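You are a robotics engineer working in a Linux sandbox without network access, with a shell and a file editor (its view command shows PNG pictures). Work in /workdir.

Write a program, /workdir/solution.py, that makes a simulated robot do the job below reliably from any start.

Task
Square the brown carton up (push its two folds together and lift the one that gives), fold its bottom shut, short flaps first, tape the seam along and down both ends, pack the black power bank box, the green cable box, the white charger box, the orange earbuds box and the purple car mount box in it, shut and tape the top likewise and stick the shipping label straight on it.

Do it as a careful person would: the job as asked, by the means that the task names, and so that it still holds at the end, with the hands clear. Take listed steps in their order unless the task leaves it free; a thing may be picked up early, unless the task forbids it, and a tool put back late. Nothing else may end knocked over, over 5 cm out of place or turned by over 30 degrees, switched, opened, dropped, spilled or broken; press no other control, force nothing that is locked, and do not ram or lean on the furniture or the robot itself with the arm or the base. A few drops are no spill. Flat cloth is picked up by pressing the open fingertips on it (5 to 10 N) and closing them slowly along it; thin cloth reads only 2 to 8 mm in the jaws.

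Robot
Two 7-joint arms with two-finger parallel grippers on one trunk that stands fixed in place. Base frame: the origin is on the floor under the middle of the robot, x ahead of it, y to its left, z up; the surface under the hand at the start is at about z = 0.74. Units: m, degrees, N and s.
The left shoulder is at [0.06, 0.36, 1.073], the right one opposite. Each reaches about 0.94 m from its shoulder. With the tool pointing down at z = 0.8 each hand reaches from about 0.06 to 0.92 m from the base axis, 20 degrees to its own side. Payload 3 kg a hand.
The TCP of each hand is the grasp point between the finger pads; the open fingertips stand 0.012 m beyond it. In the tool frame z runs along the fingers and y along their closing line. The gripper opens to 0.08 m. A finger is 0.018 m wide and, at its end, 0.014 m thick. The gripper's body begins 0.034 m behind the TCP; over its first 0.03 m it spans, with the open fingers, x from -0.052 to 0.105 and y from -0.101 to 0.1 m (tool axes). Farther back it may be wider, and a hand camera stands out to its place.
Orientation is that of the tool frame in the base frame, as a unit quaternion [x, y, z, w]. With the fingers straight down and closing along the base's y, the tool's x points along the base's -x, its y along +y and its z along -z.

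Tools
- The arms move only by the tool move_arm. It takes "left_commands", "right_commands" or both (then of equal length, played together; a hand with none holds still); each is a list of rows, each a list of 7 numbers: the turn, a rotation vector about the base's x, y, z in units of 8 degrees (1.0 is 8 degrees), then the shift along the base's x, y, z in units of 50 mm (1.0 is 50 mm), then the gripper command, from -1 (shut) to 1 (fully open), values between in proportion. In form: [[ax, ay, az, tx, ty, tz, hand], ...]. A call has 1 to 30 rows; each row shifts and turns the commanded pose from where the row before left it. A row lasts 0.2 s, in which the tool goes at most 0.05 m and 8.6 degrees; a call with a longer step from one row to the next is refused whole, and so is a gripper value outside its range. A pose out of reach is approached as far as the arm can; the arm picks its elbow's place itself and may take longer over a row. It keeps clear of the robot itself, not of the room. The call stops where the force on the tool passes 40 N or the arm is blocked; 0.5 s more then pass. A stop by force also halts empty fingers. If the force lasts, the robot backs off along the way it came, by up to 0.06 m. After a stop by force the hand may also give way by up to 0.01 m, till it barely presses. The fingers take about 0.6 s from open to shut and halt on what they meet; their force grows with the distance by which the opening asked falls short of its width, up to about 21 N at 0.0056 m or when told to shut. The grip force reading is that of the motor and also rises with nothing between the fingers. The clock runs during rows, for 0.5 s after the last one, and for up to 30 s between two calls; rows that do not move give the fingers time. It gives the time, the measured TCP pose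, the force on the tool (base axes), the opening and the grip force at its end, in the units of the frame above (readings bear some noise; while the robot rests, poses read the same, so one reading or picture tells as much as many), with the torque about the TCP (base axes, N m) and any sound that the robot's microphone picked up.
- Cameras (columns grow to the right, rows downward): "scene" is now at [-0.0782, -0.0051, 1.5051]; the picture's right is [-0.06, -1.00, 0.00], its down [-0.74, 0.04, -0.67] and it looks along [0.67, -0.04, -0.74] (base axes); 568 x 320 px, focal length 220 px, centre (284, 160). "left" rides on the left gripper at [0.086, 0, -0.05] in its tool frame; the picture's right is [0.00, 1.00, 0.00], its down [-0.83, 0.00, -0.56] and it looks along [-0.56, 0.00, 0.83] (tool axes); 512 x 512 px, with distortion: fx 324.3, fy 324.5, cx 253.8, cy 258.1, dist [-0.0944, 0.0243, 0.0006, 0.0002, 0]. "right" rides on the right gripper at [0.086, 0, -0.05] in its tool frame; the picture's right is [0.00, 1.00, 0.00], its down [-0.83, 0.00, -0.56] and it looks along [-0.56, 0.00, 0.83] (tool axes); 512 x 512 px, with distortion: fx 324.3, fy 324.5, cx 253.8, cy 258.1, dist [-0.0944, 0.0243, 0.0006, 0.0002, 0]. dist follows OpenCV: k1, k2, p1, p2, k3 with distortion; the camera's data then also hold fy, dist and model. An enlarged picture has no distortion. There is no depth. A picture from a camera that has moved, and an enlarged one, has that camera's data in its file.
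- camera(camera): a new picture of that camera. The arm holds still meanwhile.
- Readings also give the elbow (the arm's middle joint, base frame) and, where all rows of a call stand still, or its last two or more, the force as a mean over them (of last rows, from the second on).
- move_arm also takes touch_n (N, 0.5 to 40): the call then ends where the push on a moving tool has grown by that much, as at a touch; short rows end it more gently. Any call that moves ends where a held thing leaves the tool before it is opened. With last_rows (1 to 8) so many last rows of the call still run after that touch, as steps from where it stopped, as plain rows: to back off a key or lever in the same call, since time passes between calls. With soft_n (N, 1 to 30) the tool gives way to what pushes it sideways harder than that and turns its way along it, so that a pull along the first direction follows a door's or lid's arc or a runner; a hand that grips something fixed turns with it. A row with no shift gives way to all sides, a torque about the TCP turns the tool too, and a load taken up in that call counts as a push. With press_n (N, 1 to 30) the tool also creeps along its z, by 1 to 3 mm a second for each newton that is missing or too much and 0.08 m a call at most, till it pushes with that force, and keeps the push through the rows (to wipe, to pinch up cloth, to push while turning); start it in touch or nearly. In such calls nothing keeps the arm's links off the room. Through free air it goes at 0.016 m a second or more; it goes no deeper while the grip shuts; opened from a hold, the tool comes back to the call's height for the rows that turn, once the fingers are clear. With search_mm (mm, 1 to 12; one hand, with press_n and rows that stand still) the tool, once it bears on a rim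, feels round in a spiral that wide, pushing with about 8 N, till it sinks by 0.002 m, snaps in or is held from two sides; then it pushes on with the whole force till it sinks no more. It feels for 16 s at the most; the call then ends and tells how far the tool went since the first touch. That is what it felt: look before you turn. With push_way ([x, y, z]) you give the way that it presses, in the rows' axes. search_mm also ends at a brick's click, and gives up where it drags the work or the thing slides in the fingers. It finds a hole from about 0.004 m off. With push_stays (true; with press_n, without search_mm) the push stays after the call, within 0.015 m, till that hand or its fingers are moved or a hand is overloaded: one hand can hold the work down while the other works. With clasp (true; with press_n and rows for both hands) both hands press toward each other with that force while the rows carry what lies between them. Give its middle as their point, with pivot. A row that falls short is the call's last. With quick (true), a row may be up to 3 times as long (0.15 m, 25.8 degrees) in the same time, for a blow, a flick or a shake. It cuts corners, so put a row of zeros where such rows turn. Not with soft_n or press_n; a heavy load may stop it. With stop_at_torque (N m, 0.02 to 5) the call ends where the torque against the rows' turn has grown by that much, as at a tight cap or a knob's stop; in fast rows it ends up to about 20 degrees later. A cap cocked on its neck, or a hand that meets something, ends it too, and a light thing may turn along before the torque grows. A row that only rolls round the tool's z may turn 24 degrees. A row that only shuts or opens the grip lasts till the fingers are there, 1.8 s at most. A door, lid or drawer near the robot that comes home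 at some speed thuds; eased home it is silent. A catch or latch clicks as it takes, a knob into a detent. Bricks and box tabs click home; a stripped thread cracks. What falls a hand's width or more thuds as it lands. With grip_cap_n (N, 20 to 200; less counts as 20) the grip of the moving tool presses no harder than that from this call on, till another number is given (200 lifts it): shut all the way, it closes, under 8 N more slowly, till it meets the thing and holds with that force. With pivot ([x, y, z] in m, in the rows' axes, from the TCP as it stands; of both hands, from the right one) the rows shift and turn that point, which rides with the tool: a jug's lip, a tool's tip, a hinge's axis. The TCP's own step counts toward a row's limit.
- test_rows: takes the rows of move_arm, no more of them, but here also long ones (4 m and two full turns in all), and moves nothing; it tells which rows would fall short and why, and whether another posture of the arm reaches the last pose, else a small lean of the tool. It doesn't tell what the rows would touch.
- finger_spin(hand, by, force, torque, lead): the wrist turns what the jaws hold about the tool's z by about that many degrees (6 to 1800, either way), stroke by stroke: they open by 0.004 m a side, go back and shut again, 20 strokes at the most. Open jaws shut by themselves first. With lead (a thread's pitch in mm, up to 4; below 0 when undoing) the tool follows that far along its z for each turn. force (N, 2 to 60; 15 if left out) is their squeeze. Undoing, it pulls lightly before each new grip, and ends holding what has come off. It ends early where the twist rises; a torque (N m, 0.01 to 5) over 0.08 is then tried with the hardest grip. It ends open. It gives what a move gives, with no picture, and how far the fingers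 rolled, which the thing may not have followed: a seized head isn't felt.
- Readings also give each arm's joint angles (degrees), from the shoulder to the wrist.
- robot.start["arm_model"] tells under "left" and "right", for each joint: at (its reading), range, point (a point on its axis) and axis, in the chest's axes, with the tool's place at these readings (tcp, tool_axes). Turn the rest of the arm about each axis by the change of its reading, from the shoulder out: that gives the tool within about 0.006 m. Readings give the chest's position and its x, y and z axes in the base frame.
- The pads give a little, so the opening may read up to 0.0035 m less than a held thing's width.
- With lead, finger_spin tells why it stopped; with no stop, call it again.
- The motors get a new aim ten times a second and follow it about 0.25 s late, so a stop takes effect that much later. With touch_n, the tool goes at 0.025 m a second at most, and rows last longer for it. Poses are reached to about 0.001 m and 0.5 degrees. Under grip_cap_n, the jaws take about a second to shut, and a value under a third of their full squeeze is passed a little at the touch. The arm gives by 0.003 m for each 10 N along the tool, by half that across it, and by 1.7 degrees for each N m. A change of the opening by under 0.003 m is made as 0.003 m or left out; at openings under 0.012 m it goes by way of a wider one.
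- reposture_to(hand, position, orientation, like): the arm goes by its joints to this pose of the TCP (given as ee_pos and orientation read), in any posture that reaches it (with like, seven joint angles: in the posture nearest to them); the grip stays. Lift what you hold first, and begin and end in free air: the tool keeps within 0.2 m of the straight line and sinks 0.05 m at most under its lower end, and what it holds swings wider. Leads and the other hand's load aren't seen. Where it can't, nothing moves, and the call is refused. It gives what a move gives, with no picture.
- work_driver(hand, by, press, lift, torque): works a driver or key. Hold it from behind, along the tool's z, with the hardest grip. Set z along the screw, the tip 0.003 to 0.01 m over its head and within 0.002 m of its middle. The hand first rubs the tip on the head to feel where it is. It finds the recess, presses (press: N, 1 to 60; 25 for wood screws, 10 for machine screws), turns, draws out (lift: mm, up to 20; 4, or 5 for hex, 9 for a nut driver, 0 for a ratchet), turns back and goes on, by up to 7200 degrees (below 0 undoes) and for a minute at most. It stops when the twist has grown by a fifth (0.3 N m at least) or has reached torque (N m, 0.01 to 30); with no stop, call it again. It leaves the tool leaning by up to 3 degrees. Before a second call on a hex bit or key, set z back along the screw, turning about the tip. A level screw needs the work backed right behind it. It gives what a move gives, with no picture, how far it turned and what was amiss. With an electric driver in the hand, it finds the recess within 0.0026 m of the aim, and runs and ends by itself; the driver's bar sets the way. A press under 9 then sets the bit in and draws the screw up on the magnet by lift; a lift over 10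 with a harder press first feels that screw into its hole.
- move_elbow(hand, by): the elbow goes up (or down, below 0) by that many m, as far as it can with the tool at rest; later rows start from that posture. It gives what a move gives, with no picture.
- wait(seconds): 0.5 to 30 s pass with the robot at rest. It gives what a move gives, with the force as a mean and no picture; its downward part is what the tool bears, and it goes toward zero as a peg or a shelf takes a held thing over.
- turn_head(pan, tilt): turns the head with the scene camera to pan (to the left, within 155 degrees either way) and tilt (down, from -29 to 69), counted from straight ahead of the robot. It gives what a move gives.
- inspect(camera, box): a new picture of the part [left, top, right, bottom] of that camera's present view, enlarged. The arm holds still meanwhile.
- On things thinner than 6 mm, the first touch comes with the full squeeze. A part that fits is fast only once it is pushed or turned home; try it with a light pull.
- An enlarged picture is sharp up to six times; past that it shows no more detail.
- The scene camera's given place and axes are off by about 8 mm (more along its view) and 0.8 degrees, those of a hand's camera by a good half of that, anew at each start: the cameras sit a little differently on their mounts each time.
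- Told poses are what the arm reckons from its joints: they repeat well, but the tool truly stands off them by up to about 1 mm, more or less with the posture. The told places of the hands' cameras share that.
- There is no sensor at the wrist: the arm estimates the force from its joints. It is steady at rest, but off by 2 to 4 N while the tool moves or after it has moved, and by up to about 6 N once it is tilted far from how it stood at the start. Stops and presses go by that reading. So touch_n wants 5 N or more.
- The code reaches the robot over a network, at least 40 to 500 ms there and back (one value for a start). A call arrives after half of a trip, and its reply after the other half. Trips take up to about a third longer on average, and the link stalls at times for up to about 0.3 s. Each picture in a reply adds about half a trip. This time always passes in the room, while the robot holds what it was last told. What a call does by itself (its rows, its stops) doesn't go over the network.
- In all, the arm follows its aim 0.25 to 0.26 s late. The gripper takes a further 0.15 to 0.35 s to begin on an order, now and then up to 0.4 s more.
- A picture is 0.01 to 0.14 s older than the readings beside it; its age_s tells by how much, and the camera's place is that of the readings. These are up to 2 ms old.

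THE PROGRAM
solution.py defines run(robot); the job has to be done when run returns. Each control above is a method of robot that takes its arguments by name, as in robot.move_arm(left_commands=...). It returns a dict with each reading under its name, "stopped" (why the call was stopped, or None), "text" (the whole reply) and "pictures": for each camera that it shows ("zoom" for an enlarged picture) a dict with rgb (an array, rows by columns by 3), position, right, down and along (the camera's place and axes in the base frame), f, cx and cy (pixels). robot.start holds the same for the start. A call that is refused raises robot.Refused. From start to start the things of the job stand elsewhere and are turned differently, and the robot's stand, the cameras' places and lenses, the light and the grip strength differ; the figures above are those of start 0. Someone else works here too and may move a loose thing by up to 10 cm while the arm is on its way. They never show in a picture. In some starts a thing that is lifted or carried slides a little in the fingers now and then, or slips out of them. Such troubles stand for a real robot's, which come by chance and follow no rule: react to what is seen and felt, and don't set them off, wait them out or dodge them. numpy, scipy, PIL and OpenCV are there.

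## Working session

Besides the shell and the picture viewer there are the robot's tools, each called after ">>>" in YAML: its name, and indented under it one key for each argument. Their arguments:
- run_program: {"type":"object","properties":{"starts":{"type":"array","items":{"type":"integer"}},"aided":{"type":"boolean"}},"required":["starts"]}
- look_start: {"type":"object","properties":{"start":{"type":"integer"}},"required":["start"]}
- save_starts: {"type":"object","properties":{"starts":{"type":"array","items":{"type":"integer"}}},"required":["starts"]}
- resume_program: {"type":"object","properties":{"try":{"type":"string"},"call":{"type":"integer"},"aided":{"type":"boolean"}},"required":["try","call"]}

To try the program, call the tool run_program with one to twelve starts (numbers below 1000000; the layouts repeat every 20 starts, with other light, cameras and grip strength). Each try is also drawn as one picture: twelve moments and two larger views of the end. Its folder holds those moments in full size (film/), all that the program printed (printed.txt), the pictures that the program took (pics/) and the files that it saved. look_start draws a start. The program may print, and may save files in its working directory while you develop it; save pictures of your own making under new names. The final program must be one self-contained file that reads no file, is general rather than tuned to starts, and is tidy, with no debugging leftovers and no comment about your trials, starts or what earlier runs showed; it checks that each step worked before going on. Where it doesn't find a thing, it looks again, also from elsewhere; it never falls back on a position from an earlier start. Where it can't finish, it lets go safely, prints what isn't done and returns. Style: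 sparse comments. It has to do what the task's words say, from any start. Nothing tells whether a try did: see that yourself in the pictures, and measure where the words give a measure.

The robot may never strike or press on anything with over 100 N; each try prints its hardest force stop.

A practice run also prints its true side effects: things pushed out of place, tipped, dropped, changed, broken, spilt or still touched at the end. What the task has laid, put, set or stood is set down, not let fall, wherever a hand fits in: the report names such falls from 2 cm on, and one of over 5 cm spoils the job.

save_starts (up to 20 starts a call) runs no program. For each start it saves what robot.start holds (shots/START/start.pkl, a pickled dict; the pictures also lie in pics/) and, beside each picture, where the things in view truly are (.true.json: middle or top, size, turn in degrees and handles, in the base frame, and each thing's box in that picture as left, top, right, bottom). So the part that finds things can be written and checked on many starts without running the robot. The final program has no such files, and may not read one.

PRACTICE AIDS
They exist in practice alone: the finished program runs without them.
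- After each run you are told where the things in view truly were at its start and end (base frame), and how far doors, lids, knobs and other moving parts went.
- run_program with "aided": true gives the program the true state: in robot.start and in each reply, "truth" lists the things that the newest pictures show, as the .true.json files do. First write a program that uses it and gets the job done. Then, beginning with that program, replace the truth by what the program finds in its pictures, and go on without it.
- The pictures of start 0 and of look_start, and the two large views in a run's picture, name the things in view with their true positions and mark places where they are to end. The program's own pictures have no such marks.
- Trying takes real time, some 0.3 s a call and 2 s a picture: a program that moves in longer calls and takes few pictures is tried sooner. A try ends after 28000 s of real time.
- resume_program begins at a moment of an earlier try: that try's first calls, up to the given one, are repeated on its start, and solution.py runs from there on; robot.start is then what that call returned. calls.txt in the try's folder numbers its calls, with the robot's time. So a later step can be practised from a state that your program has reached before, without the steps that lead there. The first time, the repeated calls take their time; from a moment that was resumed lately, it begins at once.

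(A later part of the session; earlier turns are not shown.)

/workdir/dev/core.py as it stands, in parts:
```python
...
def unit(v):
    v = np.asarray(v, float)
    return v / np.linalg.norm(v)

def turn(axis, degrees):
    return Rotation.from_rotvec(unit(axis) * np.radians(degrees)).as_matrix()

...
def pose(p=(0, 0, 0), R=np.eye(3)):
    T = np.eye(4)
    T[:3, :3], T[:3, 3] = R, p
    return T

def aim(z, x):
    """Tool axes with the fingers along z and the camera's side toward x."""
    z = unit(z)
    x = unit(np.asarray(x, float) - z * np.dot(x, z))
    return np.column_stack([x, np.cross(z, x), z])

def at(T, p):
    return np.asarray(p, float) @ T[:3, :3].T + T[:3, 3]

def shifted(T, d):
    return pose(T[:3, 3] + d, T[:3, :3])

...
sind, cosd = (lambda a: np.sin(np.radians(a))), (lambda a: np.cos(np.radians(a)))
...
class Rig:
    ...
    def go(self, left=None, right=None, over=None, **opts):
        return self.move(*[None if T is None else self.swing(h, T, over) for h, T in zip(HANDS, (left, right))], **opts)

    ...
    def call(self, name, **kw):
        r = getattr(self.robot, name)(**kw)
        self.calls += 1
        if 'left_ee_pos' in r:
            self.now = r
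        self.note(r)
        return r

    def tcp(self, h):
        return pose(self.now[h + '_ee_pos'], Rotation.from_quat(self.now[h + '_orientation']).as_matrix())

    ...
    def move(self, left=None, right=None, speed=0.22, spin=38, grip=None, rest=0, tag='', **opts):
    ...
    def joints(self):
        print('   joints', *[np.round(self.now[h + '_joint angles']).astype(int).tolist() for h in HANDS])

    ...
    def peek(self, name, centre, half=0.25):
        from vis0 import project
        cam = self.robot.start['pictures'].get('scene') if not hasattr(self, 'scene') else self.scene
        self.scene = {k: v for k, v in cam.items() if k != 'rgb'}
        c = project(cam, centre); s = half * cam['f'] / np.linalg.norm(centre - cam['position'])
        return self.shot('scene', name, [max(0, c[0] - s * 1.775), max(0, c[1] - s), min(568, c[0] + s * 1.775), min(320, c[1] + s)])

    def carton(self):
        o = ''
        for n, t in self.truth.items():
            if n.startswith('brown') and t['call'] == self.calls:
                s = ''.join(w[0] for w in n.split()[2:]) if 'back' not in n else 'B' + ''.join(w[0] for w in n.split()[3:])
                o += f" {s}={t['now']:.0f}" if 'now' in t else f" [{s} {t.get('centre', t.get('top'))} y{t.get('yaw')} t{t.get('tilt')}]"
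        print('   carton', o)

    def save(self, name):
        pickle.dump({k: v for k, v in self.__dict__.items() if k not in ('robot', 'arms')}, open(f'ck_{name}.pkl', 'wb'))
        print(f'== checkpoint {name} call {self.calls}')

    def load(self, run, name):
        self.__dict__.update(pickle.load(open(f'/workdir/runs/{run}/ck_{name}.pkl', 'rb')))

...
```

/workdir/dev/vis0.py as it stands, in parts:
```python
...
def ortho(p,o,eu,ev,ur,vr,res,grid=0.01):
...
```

```bash
cd /workdir; cat > solution.py <<'E'
import sys; sys.path.insert(0,'/workdir/dev')
from core import *
from vis0 import *
def run(robot):
    b=Rig(robot); b.load('022_start0','stood'); b.strict=False
    c=np.array([0.54,0,0.92])
    K=pose([0.542,-0.013,0.913])
    def down(y,z): return K@pose([0,y,z+0.012],aim(-Z,Y))
    b.go(down(0.045,0.1),None,over=1.04,grip=dict(left=0.0))
    for y in (0.033,0.023,0.010,-0.005):
        b.move(down(y,0.05)); b.move(down(y,-0.07),touch_n=5,tag=f'y{y}'); 
        print('   tip z',round(b.tcp('left')[2,3]-0.012-0.913,4))
        b.move(down(y,0.05))
    b.peek('a',c,0.2); b.carton()
    b.move(down(0.04,0.14))
    cam=np.array([-0.0782,-0.0051,1.5051]); p=np.array([0.5,0.1,1.12]); v=unit(p-cam)
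    T=pose(p,aim(np.cross(Y,v)*np.sign(-np.cross(Y,v)[2]),Y)); b.go(T)
    pic=b.peek('side',at(b.tcp('left'),[0.03,0,-0.08]),0.12)
    pickle.dump((pic,b.tcp('left')),open('side.pkl','wb'))
E
cat dev/vis0.py
```

```text
import numpy as np, cv2
from PIL import Image, ImageDraw
def project(p,X):
    X=np.asarray(X,float); d=X-p['position']
    z=d@p['along']; x=d@p['right']/z; y=d@p['down']/z
    if p.get('dist') is not None:
        k1,k2,p1,p2,k3=p['dist']; r2=x*x+y*y; s=1+k1*r2+k2*r2**2+k3*r2**3
        x,y=x*s+2*p1*x*y+p2*(r2+2*x*x), y*s+p1*(r2+2*y*y)+2*p2*x*y
    return np.stack([p['cx']+p['f']*x,p['cy']+p.get('fy',p['f'])*y],-1)
def ortho(p,o,eu,ev,ur,vr,res,grid=0.01):
    u=np.arange(ur[0],ur[1],res); v=np.arange(vr[1],vr[0],-res)
    U,V=np.meshgrid(u,v); X=np.array(o)+U[...,None]*np.array(eu)+V[...,None]*np.array(ev)
    q=(project(p,X)-0.5).astype(np.float32)
    im=cv2.remap(p['rgb'],q[...,0],q[...,1],cv2.INTER_CUBIC)
    im=Image.fromarray(im); d=ImageDraw.Draw(im,'RGBA')
    if grid:
        for k in range(int(np.ceil(ur[0]/grid)),int(ur[1]/grid)+1):
            x=(k*grid-ur[0])/res; d.line([x,0,x,im.height],fill=(0,255,255,130 if k%5==0 else 50)); 
            if k%2==0: d.text((x+1,0),str(int(round(k*grid*1000))),fill=(255,255,0))
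        for k in range(int(np.ceil(vr[0]/grid)),int(vr[1]/grid)+1):
            y=(vr[1]-k*grid)/res; d.line([0,y,im.width,y],fill=(0,255,255,130 if k%5==0 else 50)); 
            if k%2==0: d.text((0,y),str(int(round(k*grid*1000))),fill=(255,255,0))
    return im
```

>>> resume_program:
  try: "022_start0"
  call: 30
  aided: true

```text
start 0: the program ran to its end; ended at 86 s after 18 calls; force stops 0; side effects: none; picture: runs/028_start0/film.png
truly, at the start (base frame, m): brown carton middle [0.542, 0.046, 0.742], turned -91.0 degrees; black power bank box middle [0.491, 0.25, 0.762], turned -92.0 degrees; brown carton inside top [0.497, 0.046, 0.818], turned -91.0 degrees; green cable box middle [0.576, 0.361, 0.76], turned -92.0 degrees; white charger box middle [0.609, 0.251, 0.765], turned -90.0 degrees; orange earbuds box middle [0.691, 0.361, 0.763], turned -90.0 degrees; purple car mount box middle [0.706, 0.251, 0.765], turned -88.0 degrees; shipping label middle [0.578, -0.502, 0.815], turned -92.0 degrees; picking mat middle [0.591, 0.306, 0.744], turned -90.0 degrees; brown carton back wall middle [0.538, -0.104, 0.751], turned to 178.0 degrees (shut 90.0, open 0.0); brown carton back bottom flap middle [0.45, -0.103, 0.751], turned to 0.0 degrees (shut 90.0, open 0.0); brown carton back top flap middle [0.627, -0.106, 0.751], turned to 0.0 degrees (shut 90.0, open 0.0); brown carton left bottom flap middle [0.457, 0.082, 0.748], turned to 0.0 degrees (shut 90.0, open 0.0); brown carton front bottom flap middle [0.453, 0.047, 0.742], turned to 0.0 degrees (shut 90.0, open 0.0); brown carton left wall middle [0.542, 0.081, 0.748], turned to 2.0 degrees (shut 90.0, open 0.0); brown carton front top flap middle [0.63, 0.044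, 0.742], turned to 0.0 degrees (shut 90.0, open 0.0)
truly, at the end (base frame, m): brown carton middle [0.542, 0.063, 0.866], turned -180.0 degrees; black power bank box middle [0.491, 0.25, 0.762], turned -92.0 degrees; brown carton inside top [0.542, -0.014, 0.911], turned -180.0 degrees; green cable box middle [0.576, 0.361, 0.76], turned -92.0 degrees; white charger box middle [0.609, 0.251, 0.765], turned -90.0 degrees; orange earbuds box middle [0.691, 0.361, 0.763], turned -90.0 degrees; purple car mount box middle [0.706, 0.251, 0.765], turned -88.0 degrees; shipping label middle [0.578, -0.502, 0.815], turned -92.0 degrees; brown carton back wall middle [0.542, -0.09, 0.866], turned to 90.3 degrees (shut 90.0, open 0.0); brown carton back bottom flap middle [0.542, -0.09, 0.955], turned to -0.0 degrees (shut 90.0, open 0.0); brown carton back top flap middle [0.542, -0.09, 0.778], turned to 0.1 degrees (shut 90.0, open 0.0); brown carton left wall middle [0.654, -0.014, 0.866], turned to 89.7 degrees (shut 90.0, open 0.0); brown carton left bottom flap middle [0.654, -0.014, 0.951], turned to 0.0 degrees (shut 90.0, open 0.0); brown carton left top flap middle [0.654, -0.014, 0.782], turned to 0.0 degrees (shut 90.0, open 0.0); brown carton front bottom flap middle [0.542, 0.062, 0.955], turned to 1.3 degrees (shut 90.0, open 0.0); red tape gun middle [0.6, -0.319, 0.769], turned 11.0 degrees
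truly, parts that move: brown carton back wall turns from 90 (shut) to 0 (open) degrees: 178 at the start, 89.6 to 178 on the way, 90.3 at the end; brown carton back bottom flap turns from 90 (shut) to 0 (open) degrees: 0 at the start, 0 to 0 on the way, -0 at the end; brown carton back top flap turns from 90 (shut) to 0 (open) degrees: 0 at the start, 0 to 0.1 on the way, 0.1 at the end; brown carton left bottom flap turns from 90 (shut) to 0 (open) degrees: 0 at the start, 0 to 0 on the way, 0 at the end; brown carton front bottom flap turns from 90 (shut) to 0 (open) degrees: 0 at the start, 0 to 1.3 on the way, 1.3 at the end; brown carton left wall turns from 90 (shut) to 0 (open) degrees: 2 at the start, 2 to 90.4 on the way, 89.7 at the end; brown carton front top flap turns from 90 (shut) to 0 (open) degrees: 0 at the start, 0 to 0 on the way, -0 at the end; brown carton left top flap turns from 90 (shut) to 0 (open) degrees: 0 at the start, 0 to 0 on the way, 0 at the end
#32 t61  | l [0.542, 0.034, 1.026] e[0, 2, 1] 0d F[3.2, -2.6, 2.0] g0.0/16 
#33 t62  | l [0.542, 0.023, 0.976] e[0, 3, 1] 0d F[2.4, -0.4, 3.4] g0.0/16 
#34 t66 y0.033 | l [0.543, 0.023, 0.909] e[1, 3, 54] 0d F[1.5, -1.0, 3.1] g0.0/16 {'stopped': 'stopped in row 2 (left hand): the force on the tool changed by as much as was asked; the c'}
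   tip z -0.0161
#35 t67  | l [0.542, 0.02, 0.975] e[0, 0, 0] 0d F[2.2, -2.0, 1.6] g0.0/16 
#36 t68  | l [0.542, 0.01, 0.974] e[-1, 0, -1] 0d F[0.2, -1.5, 1.9] g0.0/16 
#37 t71 y0.023 | l [0.542, 0.01, 0.914] e[0, 0, 59] 0d F[2.9, -2.2, 2.6] g0.0/16 {'stopped': 'stopped in row 2 (left hand): the force on the tool changed by as much as was asked; the c'}
   tip z -0.0111
#38 t72  | l [0.542, 0.009, 0.975] e[0, -1, 0] 0d F[0.6, -1.6, 1.8] g0.0/16 
#39 t73  | l [0.542, -0.003, 0.975] e[0, 0, 0] 0d F[1.0, -0.4, 2.1] g0.0/16 
#40 t76 y0.01 | l [0.543, -0.004, 0.918] e[1, -1, 64] 1d F[1.8, -1.5, 4.3] g0.0/16 {'stopped': 'stopped in row 2 (left hand): the force on the tool changed by as much as was asked; the c'}
   tip z -0.0065
#41 t78  | l [0.542, -0.003, 0.974] e[-1, 0, -1] 1d F[2.4, -1.2, 1.9] g0.0/16 
#42 t78  | l [0.542, -0.018, 0.974] e[0, 0, -1] 0d F[1.8, -1.1, 0.6] g0.0/17 
#43 t81 y-0.005 | l [0.542, -0.018, 0.934] e[0, 0, 79] 0d F[2.7, -0.5, 1.5] g0.0/16 {'stopped': 'stopped in row 2 (left hand): the force on the tool changed by as much as was asked; the c'}
   tip z 0.0091
#44 t82  | l [0.541, -0.017, 0.975] e[-1, 1, 0] 0d F[1.1, -1.0, 0.9] g0.0/16 
   carton  [ [0.542, 0.063, 0.866] y-180.0 t90] [i [0.542, -0.014, 0.911] y-180.0 tNone] Bw=90 Bbf=-0 Btf=0 lbf=0 fbf=1 lw=90 rw=90 rbf=0
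#46 t84  | l [0.541, 0.028, 1.065] e[-1, 1, 0] 0d F[1.0, -0.7, 1.8] g0.0/16 
#47 t86  | l [0.5, 0.101, 1.12] e[-1, 1, 0] 0d F[1.8, -1.6, 2.4] g0.0/17
```

```bash
cd /workdir; python3 - <<'E'
import sys; sys.path.insert(0,'dev')
from core import *; from vis0 import *
pic,T=pickle.load(open('runs/028_start0/side.pkl','rb'))
ortho(pic,T[:3,3],T[:3,0],-T[:3,2],(-0.1,0.14),(-0.02,0.22),0.0003).save('tmp/m.png')
E
```

```text
(no output)
```

View /workdir/tmp/m.png

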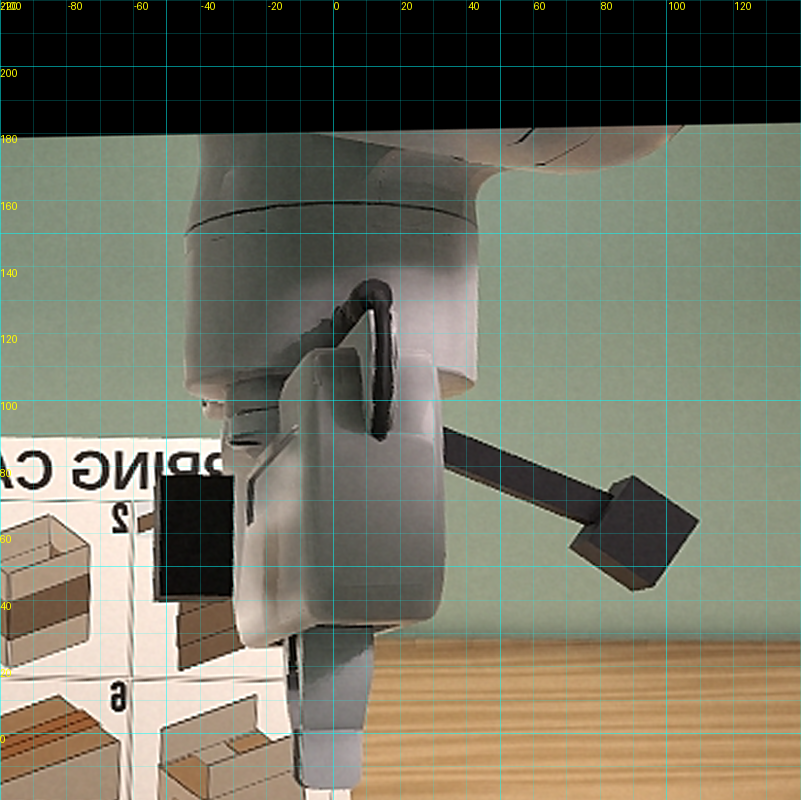

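```bash
cd /workdir
cat tmp/tab.py | head -30; python3 tmp/tab.py
```

```text
import json,pickle,numpy as np
from PIL import Image
for s in range(20):
    T={}
    for c in ['scene','left','right']:
        for t in json.load(open(f'shots/{s}/pics/000_{c}.true.json'))['things']: T[t['name']]=t
    o=f'{s}: '
    for n in ['brown carton','picking mat','red tape gun','shipping label','label feeder','leaflet']:
        if n in T: t=T[n]; o+=f" {n.split()[-1]} {t.get('centre')[:2]} {t.get('yaw')}"
    print(o)
    for n,t in T.items():
        if 'moves' not in t and 'size' not in t: print('    ',t)
    if s in(8,): 
        for n,t in T.items():
            if 'gun' in n or 'feeder' in n or 'leaf' in n: print(t)
ims=[pickle.load(open(f'shots/{s}/start.pkl','rb'))['pictures'] for s in range(20)]
for k in range(2):
    W=Image.new('RGB',(568*3,320*4))
    for i in range(10):
        W.paste(Image.fromarray(ims[k*10+i]['scene']['rgb']),(568*(i%3),320*(i//3)))
    W.save(f'tmp/sheet{k}.png')
0:  carton [0.542, 0.046] -91.0 mat [0.591, 0.306] -90.0 label [0.578, -0.502] -92.0
1:  carton [0.556, 0.015] -108.0 mat [0.527, 0.31] -97.0 gun [0.53, -0.335] 10.0 label [0.554, -0.502] -86.0
2:  carton [0.605, 0.14] -90.0 label [0.624, -0.395] -90.0
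3:  carton [0.609, -0.03] -91.0 mat [0.583, 0.251] -88.0 gun [0.596, -0.371] 13.0 label [0.598, -0.551] -96.0
4:  carton [0.655, 0.14] -90.0 gun [0.68, -0.235] 10.0 label [0.674, -0.395] -90.0
5:  carton [0.476, 0.013] -89.0 mat [0.542, 0.303] -94.0 gun [0.523, -0.318] 6.0 label [0.508, -0.497] -89.0 leaflet [0.84, -0.035] -90.0
6:  carton [0.607, 0.154] -84.0 label [0.693, -0.403] -85.0
7:  carton [0.601, 0.043] -86.0 mat [0.63, 0.306] -95.0 gun [0.639, -0.301] 8.0 label [0.623, -0.502] -92.0
8:  carton [0.516, 0.012] -88.0 mat [0.581, 0.306] -97.0 gun [0.593, -0.332] 11.0 label [0.574, -0.495] -90.0 feeder [0.6, -0.495] -90.0 leaflet [0.89, -0.035] -90.0
{'name': 'red tape gun', 'centre': [0.593, -0.332, 0.769], 'size': [0.307, 0.125, 0.058], 'yaw': 11.0, 'tilt': 0, 'foot_top_z': [0.74, 0.798], 'handles': [[0.504, -0.366, 0.769]], 'box': [10, -11, 214, 299]}
{'name': 'label feeder', 'centre': [0.6, -0.495, 0.777], 'size': [0.12, 0.118, 0.075], 'yaw': -90.0, 'tilt': 0, 'foot_top_z': [0.74, 0.815], 'box': [-15, 67, 46, 225]}
{'name': 'leaflet', 'centre': [0.89, -0.035, 0.873], 'size': [0.42, 0.193, 0.265], 'yaw': -90.0, 'tilt': 0, 'foot_top_z': [0.74, 1.005], 'box': [227, 293, 523, 528]}
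9:  carton [0.553, 0.175] -111.0 gun [0.568, -0.194] 5.0 label [0.557, -0.355] -83.0
10:  carton [0.501, 0.016] -105.0 mat [0.522, 0.304] -85.0 gun [0.531, -0.335] 7.0 label [0.519, -0.503] -92.0
11:  carton [0.605, 0.09] -90.0 mat [0.635, 0.355] -90.0 label [0.624, -0.445] -90.0
12:  carton [0.467, 0.088] -93.0 gun [0.523, -0.262] 8.0 label [0.569, -0.451] -86.0 leaflet [0.84, 0.015] -90.0
13:  mat [0.485, 0.305] -90.0 gun [0.485, -0.319] 8.0 label [0.484, -0.496] -92.0 leaflet [0.79, -0.035] -90.0
     {'name': 'blue polishing cloth', 'centre': [0.758, 0.474, 0.758], 'corners': [[0.686, 0.528, 0.743], [0.757, 0.373, 0.741], [0.85, 0.42, 0.749], [0.812, 0.554, 0.741]], 'top_z': 0.798, 'own_corners': [[0.699, 0.547, 0.749], [0.737, 0.465, 0.741], [0.746, 0.419, 0.744], [0.812, 0.554, 0.741]], 'lies_open': 0.26}
14:  carton [0.538, 0.192] -106.0 mat [0.58, 0.45] -92.0 label [0.562, -0.358] -82.0 leaflet [0.89, 0.115] -90.0
15:  carton [0.595, 0.192] -89.0 gun [0.633, -0.176] 8.0 label [0.624, -0.345] -90.0
16:  carton [0.455, 0.04] -90.0 label [0.474, -0.495] -90.0
17:  carton [0.401, 0.025] -65.0 mat [0.498, 0.307] -92.0 gun [0.499, -0.308] 12.0 label [0.479, -0.507] -83.0 leaflet [0.79, -0.035] -90.0
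18:  carton [0.698, 0.043] -81.0 mat [0.69, 0.308] -88.0 gun [0.691, -0.31] 8.0 label [0.674, -0.495] -90.0
19:  carton [0.484, 0.021] -81.0 mat [0.53, 0.306] -89.0 gun [0.539, -0.305] 11.0 label [0.5, -0.502] -88.0
```

```bash
cd /workdir; cat > solution.py <<'E'
import sys; sys.path.insert(0,'/workdir/dev')
from core import *
def run(robot):
    b=Rig(robot); b.load('022_start0','stood'); b.strict=False
    c=np.array([0.54,0,0.92])
    def frame():
        t=b.truth['brown carton inside']; return pose([*t['top'][:2],0.913],turn(Z,(t['yaw']+90)%180-90))
    K=pose([0.542,-0.013,0.913])
    def down(x,z,y=0.036): return K@pose([x,y,z+0.012],aim(-Z,Y))
    for end in (1,-1):
        def hook(a,r): return down(end*(0.112-r*sind(a)+0.002*cosd(a)-0.04),r*cosd(a)+0.002*sind(a))
        b.go(down(end*0.087,0.09),None,over=1.015,grip=dict(left=0.08))
        b.move(down(end*0.087,0.068))
        b.move([hook(a,r) for a,r in ((0,0.068),(15,0.066),(30,0.063),(45,0.061))],speed=0.05,rest=2); b.peek(f'a{end}',c,0.2); b.carton()
        b.move([hook(a,0.06) for a in (60,75,90)]+[down(end*0.013,-0.015)],speed=0.05,rest=10); b.peek(f'b{end}',c,0.2); b.carton()
        b.move([hook(70,0.06),down(end*0.02,0.09)]); b.peek(f'c{end}',c,0.2); b.carton()
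        K=frame()
    b.save('shorts')
    b.move(down(0,0.05)); b.move(down(0,0.001),speed=0.05,rest=3); b.peek('d',c,0.2); b.carton()
    b.save('held')
E
```

```text
(no output)
```

>>> resume_program:
  try: "022_start0"
  call: 30
  aided: true

```text
start 0: the program ran to its end; ended at 82 s after 20 calls; force stops 2, the hardest at 50 N; side effects: order carton left bottom is still touched; order carton right bottom is still touched; picture: runs/029_start0/film.png
truly, at the start (base frame, m): brown carton middle [0.542, 0.046, 0.742], turned -91.0 degrees; black power bank box middle [0.491, 0.25, 0.762], turned -92.0 degrees; brown carton inside top [0.497, 0.046, 0.818], turned -91.0 degrees; green cable box middle [0.576, 0.361, 0.76], turned -92.0 degrees; white charger box middle [0.609, 0.251, 0.765], turned -90.0 degrees; orange earbuds box middle [0.691, 0.361, 0.763], turned -90.0 degrees; purple car mount box middle [0.706, 0.251, 0.765], turned -88.0 degrees; shipping label middle [0.578, -0.502, 0.815], turned -92.0 degrees; picking mat middle [0.591, 0.306, 0.744], turned -90.0 degrees; brown carton back wall middle [0.538, -0.104, 0.751], turned to 178.0 degrees (shut 90.0, open 0.0); brown carton back bottom flap middle [0.45, -0.103, 0.751], turned to 0.0 degrees (shut 90.0, open 0.0); brown carton back top flap middle [0.627, -0.106, 0.751], turned to 0.0 degrees (shut 90.0, open 0.0); brown carton left bottom flap middle [0.457, 0.082, 0.748], turned to 0.0 degrees (shut 90.0, open 0.0); brown carton front bottom flap middle [0.453, 0.047, 0.742], turned to 0.0 degrees (shut 90.0, open 0.0); brown carton left wall middle [0.542, 0.081, 0.748], turned to 2.0 degrees (shut 90.0, open 0.0); brown carton front top flap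 middle [0.63, 0.044, 0.742], turned to 0.0 degrees (shut 90.0, open 0.0)
truly, at the end (base frame, m): brown carton middle [0.619, 0.036, 0.872], turned 173.0 degrees; black power bank box middle [0.491, 0.25, 0.762], turned -92.0 degrees; brown carton inside top [0.612, -0.04, 0.916], turned 173.0 degrees; green cable box middle [0.576, 0.361, 0.76], turned -92.0 degrees; white charger box middle [0.609, 0.251, 0.765], turned -90.0 degrees; orange earbuds box middle [0.691, 0.361, 0.763], turned -90.0 degrees; purple car mount box middle [0.706, 0.251, 0.765], turned -88.0 degrees; shipping label middle [0.578, -0.502, 0.815], turned -92.0 degrees; brown carton back wall middle [0.591, -0.115, 0.872], turned to 93.4 degrees (shut 90.0, open 0.0); brown carton front bottom flap middle [0.624, 0.036, 0.96], turned to -1.4 degrees (shut 90.0, open 0.0); brown carton back bottom flap middle [0.595, -0.116, 0.96], turned to -0.0 degrees (shut 90.0, open 0.0); brown carton back top flap middle [0.587, -0.113, 0.783], turned to 1.3 degrees (shut 90.0, open 0.0); brown carton left bottom flap middle [0.69, -0.049, 0.938], turned to 51.6 degrees (shut 90.0, open 0.0); brown carton right bottom flap middle [0.494, -0.025, 0.962], turned to -6.8 degrees (shut 90.0, open 0.0); brown carton right wall middle [0.494, -0.025, 0.877], turned to 86.6 degrees (shut 90.0, open 0.0); brown carton left wall middle [0.716, -0.054, 0.866], turned to 86.6 degrees (shut 90.0, open 0.0)
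truly, parts that move: brown carton back wall turns from 90 (shut) to 0 (open) degrees: 178 at the start, 89.6 to 178 on the way, 93.4 at the end; brown carton back bottom flap turns from 90 (shut) to 0 (open) degrees: 0 at the start, 0 to 0 on the way, -0 at the end; brown carton back top flap turns from 90 (shut) to 0 (open) degrees: 0 at the start, 0 to 2.3 on the way, 1.3 at the end; brown carton left bottom flap turns from 90 (shut) to 0 (open) degrees: 0 at the start, 0 to 65.5 on the way, 51.6 at the end; brown carton front bottom flap turns from 90 (shut) to 0 (open) degrees: 0 at the start, -1.4 to 1.3 on the way, -1.4 at the end; brown carton left wall turns from 90 (shut) to 0 (open) degrees: 2 at the start, 2 to 90.4 on the way, 86.6 at the end; brown carton front top flap turns from 90 (shut) to 0 (open) degrees: 0 at the start, -2.7 to 0 on the way, -2.7 at the end; brown carton left top flap turns from 90 (shut) to 0 (open) degrees: 0 at the start, 0 to 0 on the way, 0 at the end
#32 t61  | l [0.629, 0.025, 1.016] e[0, 2, 0] 0d F[2.5, -1.3, 1.5] g80.0/0 
#33 t62  | l [0.631, 0.025, 1.0] e[2, 2, 7] 1d F[1.0, -0.8, 13.1] g80.0/0 
#34 t64  | l [0.572, 0.026, 0.971] e[0, 3, 1] 0d F[2.0, -0.8, 6.1] g80.0/0 
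   carton  [ [0.565, 0.046, 0.866] y174.0 t90] [i [0.558, -0.03, 0.911] y174.0 tNone] Bw=92 Bbf=-0 Btf=2 lbf=54 fbf=0 lw=88 ltf=0 rbf=0
#36 t67  | l [0.563, 0.024, 0.956] e[8, 1, 46] 3d F[3.3, -0.7, 3.9] g80.0/0 {'stopped': 'stopped in row 7 (left hand): the force on the tool passed its limit at 47 N (the readings'}
   carton  [ [0.561, 0.047, 0.866] y174.0 t90] [i [0.553, -0.029, 0.911] y174.0 tNone] Bw=91 Bbf=-0 Btf=1 lbf=65 fbf=1 lw=89 rw=89 rbf=0
#38 t68  | l [0.562, 0.023, 1.016] e[0, 0, 0] 0d F[1.7, 0.9, 1.9] g80.0/0 
   carton  [ [0.545, 0.048, 0.866] y176.0 t90] [i [0.539, -0.029, 0.911] y176.0 tNone] Bw=90 Bbf=-0 Btf=1 lbf=33 fbf=1 lw=90 ltf=0 rbf=0
#40 t71  | l [0.455, 0.013, 1.015] e[0, 0, 0] 1d F[2.9, -1.0, 0.9] g80.0/0 
#41 t72  | l [0.454, 0.012, 0.993] e[-1, -1, 0] 0d F[2.4, -2.3, 0.5] g80.0/0 
#42 t74  | l [0.512, 0.008, 0.969] e[0, -1, 0] 0d F[0.5, -2.9, 2.5] g80.0/0 
   carton  [ [0.592, 0.041, 0.866] y174.0 t90] [i [0.584, -0.035, 0.911] y174.0 tNone] Bw=94 Bbf=-0 Btf=1 lbf=33 fbf=0 lw=86 rw=86 rbf=2
#44 t76  | l [0.528, 0.005, 0.953] e[-1, -3, 43] 3d F[1.6, -0.9, 3.6] g80.0/0 {'stopped': 'stopped in row 7 (left hand): the force on the tool passed its limit at 50 N (the readings'}
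   carton  [ [0.61, 0.037, 0.866] y173.0 t90] [i [0.601, -0.039, 0.911] y173.0 tNone] Bw=95 Bbf=-0 Btf=2 lbf=33 fbf=0 lw=85 rw=85 rbf=1
#46 t78  | l [0.52, 0.008, 1.014] e[-1, 0, -1] 0d F[0.9, -1.3, 1.3] g80.0/0 
   carton  [ [0.61, 0.038, 0.866] y173.0 t90] [i [0.6, -0.038, 0.911] y173.0 tNone] Bw=95 Bbf=-0 Btf=1 lbf=33 fbf=0 lw=85 rw=85 rbf=-0
== checkpoint shorts call 47
#48 t80  | l [0.603, -0.002, 0.973] e[-1, 0, -2] 0d F[1.0, -0.9, 1.4] g80.0/0 
#49 t82  | l [0.603, -0.003, 0.928] e[-2, -1, 2] 1d F[-1.5, -0.4, 9.4] g79.8/0 
   carton  [ [0.619, 0.036, 0.872] y173.0 t90] [i [0.612, -0.04, 0.916] y173.0 tNone] Bw=93 Bbf=-0 Btf=1 lbf=52 fbf=-1 lw=87 rw=87 rbf=-7
== checkpoint held call 50
```

```bash
cd /workdir; sed -i 's/b.go(down(end\*0.087,0.09),None,over=1.015,grip=dict(left=0.08))/b.go(down(end*0.087,0.1),None,over=1.06,grip=dict(left=0.08)); b.peek(f"s{end}",c,0.2); b.carton()/' solution.py; grep -n "b.go" solution.py
```

```text
12:        b.go(down(end*0.087,0.1),None,over=1.06,grip=dict(left=0.08)); b.peek(f"s{end}",c,0.2); b.carton()
```

>>> resume_program:
  try: "022_start0"
  call: 30
  aided: true

```text
start 0: the program ran to its end; ended at 84 s after 22 calls; force stops 2, the hardest at 50 N; side effects: none; picture: runs/030_start0/film.png
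truly, at the start (base frame, m): brown carton middle [0.542, 0.046, 0.742], turned -91.0 degrees; black power bank box middle [0.491, 0.25, 0.762], turned -92.0 degrees; brown carton inside top [0.497, 0.046, 0.818], turned -91.0 degrees; green cable box middle [0.576, 0.361, 0.76], turned -92.0 degrees; white charger box middle [0.609, 0.251, 0.765], turned -90.0 degrees; orange earbuds box middle [0.691, 0.361, 0.763], turned -90.0 degrees; purple car mount box middle [0.706, 0.251, 0.765], turned -88.0 degrees; shipping label middle [0.578, -0.502, 0.815], turned -92.0 degrees; picking mat middle [0.591, 0.306, 0.744], turned -90.0 degrees; brown carton back wall middle [0.538, -0.104, 0.751], turned to 178.0 degrees (shut 90.0, open 0.0); brown carton back bottom flap middle [0.45, -0.103, 0.751], turned to 0.0 degrees (shut 90.0, open 0.0); brown carton back top flap middle [0.627, -0.106, 0.751], turned to 0.0 degrees (shut 90.0, open 0.0); brown carton left bottom flap middle [0.457, 0.082, 0.748], turned to 0.0 degrees (shut 90.0, open 0.0); brown carton front bottom flap middle [0.453, 0.047, 0.742], turned to 0.0 degrees (shut 90.0, open 0.0); brown carton left wall middle [0.542, 0.081, 0.748], turned to 2.0 degrees (shut 90.0, open 0.0); brown carton front top flap middle [0.63, 0.044, 0.742], turned to 0.0 degrees (shut 90.0, open 0.0)
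truly, at the end (base frame, m): brown carton middle [0.55, 0.055, 0.866], turned -179.0 degrees; black power bank box middle [0.491, 0.25, 0.762], turned -92.0 degrees; brown carton inside top [0.551, -0.021, 0.911], turned -179.0 degrees; green cable box middle [0.576, 0.361, 0.76], turned -92.0 degrees; white charger box middle [0.609, 0.251, 0.765], turned -90.0 degrees; orange earbuds box middle [0.691, 0.361, 0.763], turned -90.0 degrees; purple car mount box middle [0.706, 0.251, 0.765], turned -88.0 degrees; shipping label middle [0.578, -0.502, 0.815], turned -92.0 degrees; brown carton front bottom flap middle [0.55, 0.055, 0.955], turned to -0.0 degrees (shut 90.0, open 0.0); brown carton back wall middle [0.528, -0.097, 0.866], turned to 99.4 degrees (shut 90.0, open 0.0); brown carton left bottom flap middle [0.651, -0.019, 0.951], turned to -0.5 degrees (shut 90.0, open 0.0); brown carton back bottom flap middle [0.528, -0.097, 0.955], turned to -0.0 degrees (shut 90.0, open 0.0); brown carton back top flap middle [0.528, -0.097, 0.778], turned to -0.3 degrees (shut 90.0, open 0.0); brown carton left wall middle [0.65, -0.019, 0.866], turned to 80.6 degrees (shut 90.0, open 0.0); brown carton right bottom flap middle [0.427, -0.022, 0.951], turned to 0.1 degrees (shut 90.0, open 0.0); brown carton right wall middle [0.427, -0.022, 0.866], turned to 80.6 degrees (shut 90.0, open 0.0)
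truly, parts that move: brown carton back wall turns from 90 (shut) to 0 (open) degrees: 178 at the start, 89.6 to 178 on the way, 99.4 at the end; brown carton back bottom flap turns from 90 (shut) to 0 (open) degrees: 0 at the start, 0 to 0 on the way, -0 at the end; brown carton back top flap turns from 90 (shut) to 0 (open) degrees: 0 at the start, -0.3 to 1.5 on the way, -0.3 at the end; brown carton left bottom flap turns from 90 (shut) to 0 (open) degrees: 0 at the start, -0.5 to 1.5 on the way, -0.5 at the end; brown carton front bottom flap turns from 90 (shut) to 0 (open) degrees: 0 at the start, 0 to 0 on the way, -0 at the end; brown carton left wall turns from 90 (shut) to 0 (open) degrees: 2 at the start, 2 to 90.4 on the way, 80.6 at the end; brown carton front top flap turns from 90 (shut) to 0 (open) degrees: 0 at the start, 0 to 0 on the way, -0 at the end; brown carton left top flap turns from 90 (shut) to 0 (open) degrees: 0 at the start, 0 to 0 on the way, 0 at the end
#32 t61  | l [0.63, 0.026, 1.025] e[1, 3, 0] 1d F[1.4, -0.6, 3.6] g80.0/0 
   carton  [ [0.542, 0.064, 0.866] y180.0 t90] [i [0.542, -0.013, 0.911] y180.0 tNone] Bw=90 Bbf=-0 Btf=-0 lbf=0 fbf=-0 lw=90 ltf=0
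#34 t63  | l [0.629, 0.026, 0.994] e[0, 3, 1] 1d F[2.2, -1.9, 2.7] g80.0/0 
#35 t65  | l [0.573, 0.026, 0.97] e[0, 3, 0] 1d F[2.1, -0.3, 0.8] g80.0/0 
   carton  [ [0.5, 0.059, 0.866] y-177.0 t90] [i [0.503, -0.017, 0.911] y-177.0 tNone] Bw=92 Bbf=-0 Btf=0 lbf=2 fbf=-0 lw=88 ltf=0 rbf=0
#37 t68  | l [0.562, 0.024, 0.952] e[7, 1, 42] 4d F[2.4, -1.9, 3.2] g80.0/0 {'stopped': 'stopped in row 7 (left hand): the force on the tool passed its limit at 50 N (the readings'}
   carton  [ [0.484, 0.057, 0.867] y-176.0 t90] [i [0.49, -0.019, 0.911] y-176.0 tNone] Bw=92 Bbf=-0 Btf=1 lbf=0 fbf=-0 lw=88 ltf=0 rbf=0
#39 t69  | l [0.56, 0.023, 1.014] e[-2, 0, -1] 1d F[0.8, -1.2, 1.0] g80.0/0 
   carton  [ [0.482, 0.056, 0.866] y-176.0 t90] [i [0.487, -0.02, 0.911] y-176.0 tNone] Bw=93 Bbf=-0 Btf=2 lbf=-0 fbf=-0 lw=87 ltf=0
#41 t72  | l [0.396, 0.01, 1.024] e[-1, 0, -1] 1d F[0.2, -1.9, 1.2] g80.0/0 
   carton  [ [0.482, 0.056, 0.866] y-176.0 t90] Bw=93 Bbf=-0 Btf=2 lbf=-0 fbf=-0 lw=87 ltf=0 rw=87 rbf=0
#43 t73  | l [0.396, 0.008, 0.992] e[-2, -2, -1] 1d F[2.2, -1.2, 2.4] g80.0/0 
#44 t76  | l [0.453, 0.013, 0.968] e[-1, 0, -1] 1d F[0.8, 0.5, 1.8] g80.0/0 
   carton  [ [0.531, 0.055, 0.866] y-178.0 t90] [i [0.533, -0.022, 0.911] y-178.0 tNone] Bw=98 Bbf=-0 Btf=1 lbf=-0 fbf=-0 lw=82 rw=82 rbf=2
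#46 t78  | l [0.468, 0.011, 0.953] e[-4, -4, 43] 3d F[0.6, -1.1, 3.4] g80.0/0 {'stopped': 'stopped in row 6 (left hand): the force on the tool passed its limit at 47 N (the readings'}
   carton  [ [0.55, 0.054, 0.866] y-179.0 t90] [i [0.551, -0.023, 0.911] y-179.0 tNone] Bw=99 Bbf=-0 Btf=1 lbf=-0 fbf=-0 lw=81 rw=81 rbf=1
#48 t80  | l [0.464, 0.015, 1.014] e[-1, 0, -1] 0d F[1.6, -1.0, 0.6] g80.0/0 
   carton  [ [0.55, 0.055, 0.866] y-179.0 t90] [i [0.551, -0.021, 0.911] y-179.0 tNone] Bw=99 Bbf=-0 Btf=-0 lbf=-0 fbf=-0 lw=81 rw=81 rbf=0
== checkpoint shorts call 49
#50 t81  | l [0.549, 0.015, 0.974] e[-1, 0, -1] 0d F[0.1, -1.1, 3.3] g80.0/0 
#51 t84  | l [0.55, 0.015, 0.925] e[0, 0, -1] 0d F[1.9, 0.6, 3.0] g80.0/0 
   carton  [ [0.55, 0.055, 0.866] y-179.0 t90] [i [0.551, -0.021, 0.911] y-179.0 tNone] Bw=99 Bbf=-0 Btf=-0 lbf=-0 fbf=-0 lw=81 rw=81 rbf=0
== checkpoint held call 52
```

```bash
cd /workdir
cat > solution.py <<'E'
import sys; sys.path.insert(0,'/workdir/dev')
from core import *
def run(robot):
    b=Rig(robot); b.load('022_start0','stood'); b.strict=False
    c=np.array([0.54,0,0.92])
    K=pose([0.542,-0.013,0.913])
    def pair(x,z): return [K@pose([s*x,0,z+0.012],aim(-Z,s*Y)) for s in (1,-1)]
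    def way(*xz,**k):
        W=[pair(*p) for p in xz]; return b.move([w[0] for w in W],[w[1] for w in W],tag=str(xz[-1]),**k)
    def see(n): b.peek(n,c,0.2); b.carton()
    b.go(*pair(0.142,0.1),over=1.06,grip=dict(left=0,right=0)); b.joints()
    way((0.142,0.062),(0.131,0.062),speed=0.1)
    for g in (0.02,0.04,0.06,0.08): b.move(*pair(0.131,0.062),grip=dict(left=g,right=g))
    see('a')
    way((0.118,0.05),(0.108,0.035),(0.108,0.015),speed=0.05,rest=2); see('b')
    way((0.118,0.005),(0.127,0.0),(0.127,-0.015),speed=0.05,rest=2); see('c')
    b.save('mid')
    way((0.127,-0.03),speed=0.03,rest=10,touch_n=20); see('d')
    way((0.127,0.07)); see('e'); b.call('wait',seconds=5); see('f')
    b.save('shorts')
E
```

```text
(no output)
```

>>> resume_program:
  try: "022_start0"
  call: 30
  aided: true

```text
start 0: the program ran to its end; ended at 86 s after 18 calls; force stops 0; side effects: none; picture: runs/031_start0/film.png
truly, at the start (base frame, m): brown carton middle [0.542, 0.046, 0.742], turned -91.0 degrees; black power bank box middle [0.491, 0.25, 0.762], turned -92.0 degrees; brown carton inside top [0.497, 0.046, 0.818], turned -91.0 degrees; green cable box middle [0.576, 0.361, 0.76], turned -92.0 degrees; white charger box middle [0.609, 0.251, 0.765], turned -90.0 degrees; orange earbuds box middle [0.691, 0.361, 0.763], turned -90.0 degrees; purple car mount box middle [0.706, 0.251, 0.765], turned -88.0 degrees; shipping label middle [0.578, -0.502, 0.815], turned -92.0 degrees; picking mat middle [0.591, 0.306, 0.744], turned -90.0 degrees; brown carton back wall middle [0.538, -0.104, 0.751], turned to 178.0 degrees (shut 90.0, open 0.0); brown carton back bottom flap middle [0.45, -0.103, 0.751], turned to 0.0 degrees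 (shut 90.0, open 0.0); brown carton back top flap middle [0.627, -0.106, 0.751], turned to 0.0 degrees (shut 90.0, open 0.0); brown carton left bottom flap middle [0.457, 0.082, 0.748], turned to 0.0 degrees (shut 90.0, open 0.0); brown carton front bottom flap middle [0.453, 0.047, 0.742], turned to 0.0 degrees (shut 90.0, open 0.0); brown carton left wall middle [0.542, 0.081, 0.748], turned to 2.0 degrees (shut 90.0, open 0.0); brown carton front top flap middle [0.63, 0.044, 0.742], turned to 0.0 degrees (shut 90.0, open 0.0)
truly, at the end (base frame, m): brown carton middle [0.545, 0.065, 0.866], turned 180.0 degrees; black power bank box middle [0.491, 0.25, 0.762], turned -92.0 degrees; brown carton inside top [0.545, -0.012, 0.911], turned 180.0 degrees; green cable box middle [0.576, 0.361, 0.76], turned -92.0 degrees; white charger box middle [0.609, 0.251, 0.765], turned -90.0 degrees; orange earbuds box middle [0.691, 0.361, 0.763], turned -90.0 degrees; purple car mount box middle [0.706, 0.251, 0.765], turned -88.0 degrees; shipping label middle [0.578, -0.502, 0.815], turned -92.0 degrees; brown carton left bottom flap middle [0.619, -0.012, 0.922], turned to 77.3 degrees (shut 90.0, open 0.0); brown carton right bottom flap middle [0.47, -0.012, 0.92], turned to 79.3 degrees (shut 90.0, open 0.0); brown carton right wall middle [0.433, -0.012, 0.866], turned to 89.8 degrees (shut 90.0, open 0.0); brown carton left wall middle [0.656, -0.012, 0.866], turned to 89.8 degrees (shut 90.0, open 0.0); brown carton front bottom flap middle [0.545, 0.065, 0.955], turned to -0.0 degrees (shut 90.0, open 0.0); brown carton back bottom flap middle [0.544, -0.089, 0.955], turned to 0.3 degrees (shut 90.0, open 0.0); brown carton back wall middle [0.544, -0.089,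 0.866], turned to 90.2 degrees (shut 90.0, open 0.0); brown carton right top flap middle [0.433, -0.012, 0.782], turned to 0.0 degrees (shut 90.0, open 0.0)
truly, parts that move: brown carton back wall turns from 90 (shut) to 0 (open) degrees: 178 at the start, 89.6 to 178 on the way, 90.2 at the end; brown carton back bottom flap turns from 90 (shut) to 0 (open) degrees: 0 at the start, 0 to 0.3 on the way, 0.3 at the end; brown carton back top flap turns from 90 (shut) to 0 (open) degrees: 0 at the start, 0 to 0 on the way, -0 at the end; brown carton left bottom flap turns from 90 (shut) to 0 (open) degrees: 0 at the start, 0 to 137.4 on the way, 77.3 at the end; brown carton front bottom flap turns from 90 (shut) to 0 (open) degrees: 0 at the start, 0 to 0 on the way, -0 at the end; brown carton left wall turns from 90 (shut) to 0 (open) degrees: 2 at the start, 2 to 90.4 on the way, 89.8 at the end; brown carton front top flap turns from 90 (shut) to 0 (open) degrees: 0 at the start, 0 to 0 on the way, 0 at the end; brown carton left top flap turns from 90 (shut) to 0 (open) degrees: 0 at the start, 0 to 0 on the way, 0 at the end
#32 t62  | l [0.684, -0.01, 1.025] e[0, 3, 0] 0d F[1.2, -0.9, 0.2] g0.0/16 | r [0.401, -0.014, 1.024] e[1, -1, -1] 0d F[-0.9, 0.1, -0.2] g0.0/17 
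   joints [8, 39, 32, 75, -20, 72, -49] [-10, -12, 54, 134, 12, 54, -54]
#33 t63 (0.131, 0.062) | l [0.672, -0.01, 0.987] e[-1, 3, 0] 0d F[1.9, -1.0, 1.1] g0.0/16 | r [0.413, -0.013, 0.987] e[2, 0, 0] 0d F[-1.2, 0.1, -0.8] g0.0/16 
#34 t64  | l [0.672, -0.01, 0.987] e[-1, 3, 0] 0d F[3.6, -0.9, 2.4] g19.5/0 | r [0.412, -0.014, 0.987] e[1, -1, 0] 0d F[-3.2, -0.2, -1.1] g19.5/0 
#35 t65  | l [0.673, -0.01, 0.987] e[0, 3, 0] 0d F[6.9, -0.7, 0.3] g38.5/0 | r [0.411, -0.013, 0.986] e[0, 0, -1] 0d F[-4.8, -0.6, -1.2] g38.5/0 
#36 t67  | l [0.674, -0.009, 0.987] e[1, 4, 0] 1d F[7.2, -1.5, -0.1] g58.5/0 | r [0.411, -0.013, 0.987] e[0, 0, 0] 0d F[-5.2, -0.9, -1.1] g58.5/0 
#37 t68  | l [0.674, -0.009, 0.987] e[0, 4, 0] 0d F[6.8, -1.6, 0.3] g78.8/0 | r [0.41, -0.013, 0.986] e[-1, 0, -1] 0d F[-5.7, -1.0, -0.9] g78.8/0 
   carton  [ [0.544, 0.065, 0.876] y-180.0 t90] [i [0.543, -0.012, 0.92] y-180.0 tNone] Bw=90 Bbf=-0 lbf=35 fbf=-0 lw=90 ltf=0 rw=90 rbf=34
#39 t71 (0.108, 0.015) | l [0.649, -0.011, 0.942] e[-1, 2, 2] 0d F[0.5, -1.8, 4.6] g80.0/0 | r [0.436, -0.013, 0.942] e[2, 0, 1] 1d F[1.6, 0.3, 2.8] g80.0/0 
   carton  [ [0.544, 0.064, 0.866] y180.0 t90] [i [0.544, -0.013, 0.911] y180.0 tNone] Bw=90 Bbf=-0 lbf=76 fbf=-0 lw=90 rw=90 rbf=75 rtf=0
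#41 t74 (0.127, -0.015) | l [0.668, -0.011, 0.914] e[-1, 2, 4] 0d F[2.9, 0.1, 8.3] g80.0/0 | r [0.417, -0.012, 0.912] e[2, 0, 2] 1d F[-0.9, 0.4, 6.0] g80.0/0 
   carton  [ [0.544, 0.065, 0.866] y180.0 t90] [i [0.544, -0.012, 0.911] y180.0 tNone] Bbf=0 lbf=115 fbf=-0 lw=90 ltf=0 rw=90 rbf=120 rtf=0
== checkpoint mid call 42
#43 t78 (0.127, -0.03) | l [0.668, -0.011, 0.897] e[-1, 2, 2] 0d F[-0.3, 0.1, 6.0] g80.0/0 | r [0.418, -0.013, 0.896] e[3, 0, 1] 0d F[1.8, 0.7, 4.1] g80.0/0 
   carton  [ [0.544, 0.065, 0.866] y180.0 t90] [i [0.544, -0.012, 0.911] y180.0 tNone] Bw=90 lbf=137 fbf=-0 lw=90 ltf=0 rw=90 rbf=141 rtf=0
#45 t79 (0.127, 0.07) | l [0.668, -0.01, 0.995] e[-1, 2, 0] 0d F[2.0, -3.1, -0.2] g80.0/0 | r [0.417, -0.014, 0.994] e[2, -1, -1] 0d F[0.5, 0.2, -0.1] g80.0/0 
   carton  [ [0.545, 0.065, 0.866] y180.0 t90] [i [0.545, -0.012, 0.911] y180.0 tNone] Bw=90 Bbf=0 lbf=77 fbf=-0 lw=90 rw=90 rbf=79 rtf=0
   carton  [ [0.545, 0.065, 0.866] y180.0 t90] [i [0.545, -0.012, 0.911] y180.0 tNone] Bw=90 Bbf=0 lbf=77 fbf=-0 lw=90 rw=90 rbf=79 rtf=0
== checkpoint shorts call 48
```

```bash
cd /workdir
cat > solution.py <<'E'
import sys; sys.path.insert(0,'/workdir/dev')
from core import *
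def run(robot):
    b=Rig(robot); b.load('031_start0','shorts'); b.strict=False
    c=np.array([0.54,0,0.92])
    K=pose([0.545,-0.012,0.917])
    def side(s,a,r,out=0,tilt=45):
        n=s*Y*cosd(a)+Z*sind(a); p=s*Y*(0.077-r*sind(a))+Z*r*cosd(a)+n*(0.002+out+0.009*abs(cosd(a+tilt)))
        return K@pose(p,aim(-Z*cosd(tilt)-s*Y*sind(tilt),s*Y))@pose([0,0,-0.012])
    def way(*xz,**k):
        W=[[side(s,*p) for s in (1,-1)] for p in xz]; return b.move([w[0] for w in W],[w[1] for w in W],tag=str(xz[-1]),**k)
    def see(n): b.peek(n,c,0.2); b.carton()
    l,r=b.cmd['left'],b.cmd['right']
    b.move(shifted(l,[0,0,0.07]),shifted(r,[0,0,0.07]))
    b.move(shifted(l,[-0.03,0.15,0.07]),shifted(r,[0.03,-0.15,0.07]),grip=dict(left=0.06,right=0.06))
    b.go(side(1,0,0.06,0.03),side(-1,0,0.06,0.03)); b.joints()
    way((0,0.06),(15,0.06),(30,0.06),speed=0.04,rest=3); see('a')
    if way((45,0.06),(60,0.06),speed=0.04,rest=3): return
    see('b')
    way((75,0.06),(90,0.06),speed=0.04,rest=10); see('c')
    b.save('pressed')
    way((70,0.06),(45,0.06),(30,0.06,0.05)); see('d')
    b.save('longs')
E
```

```text
(no output)
```

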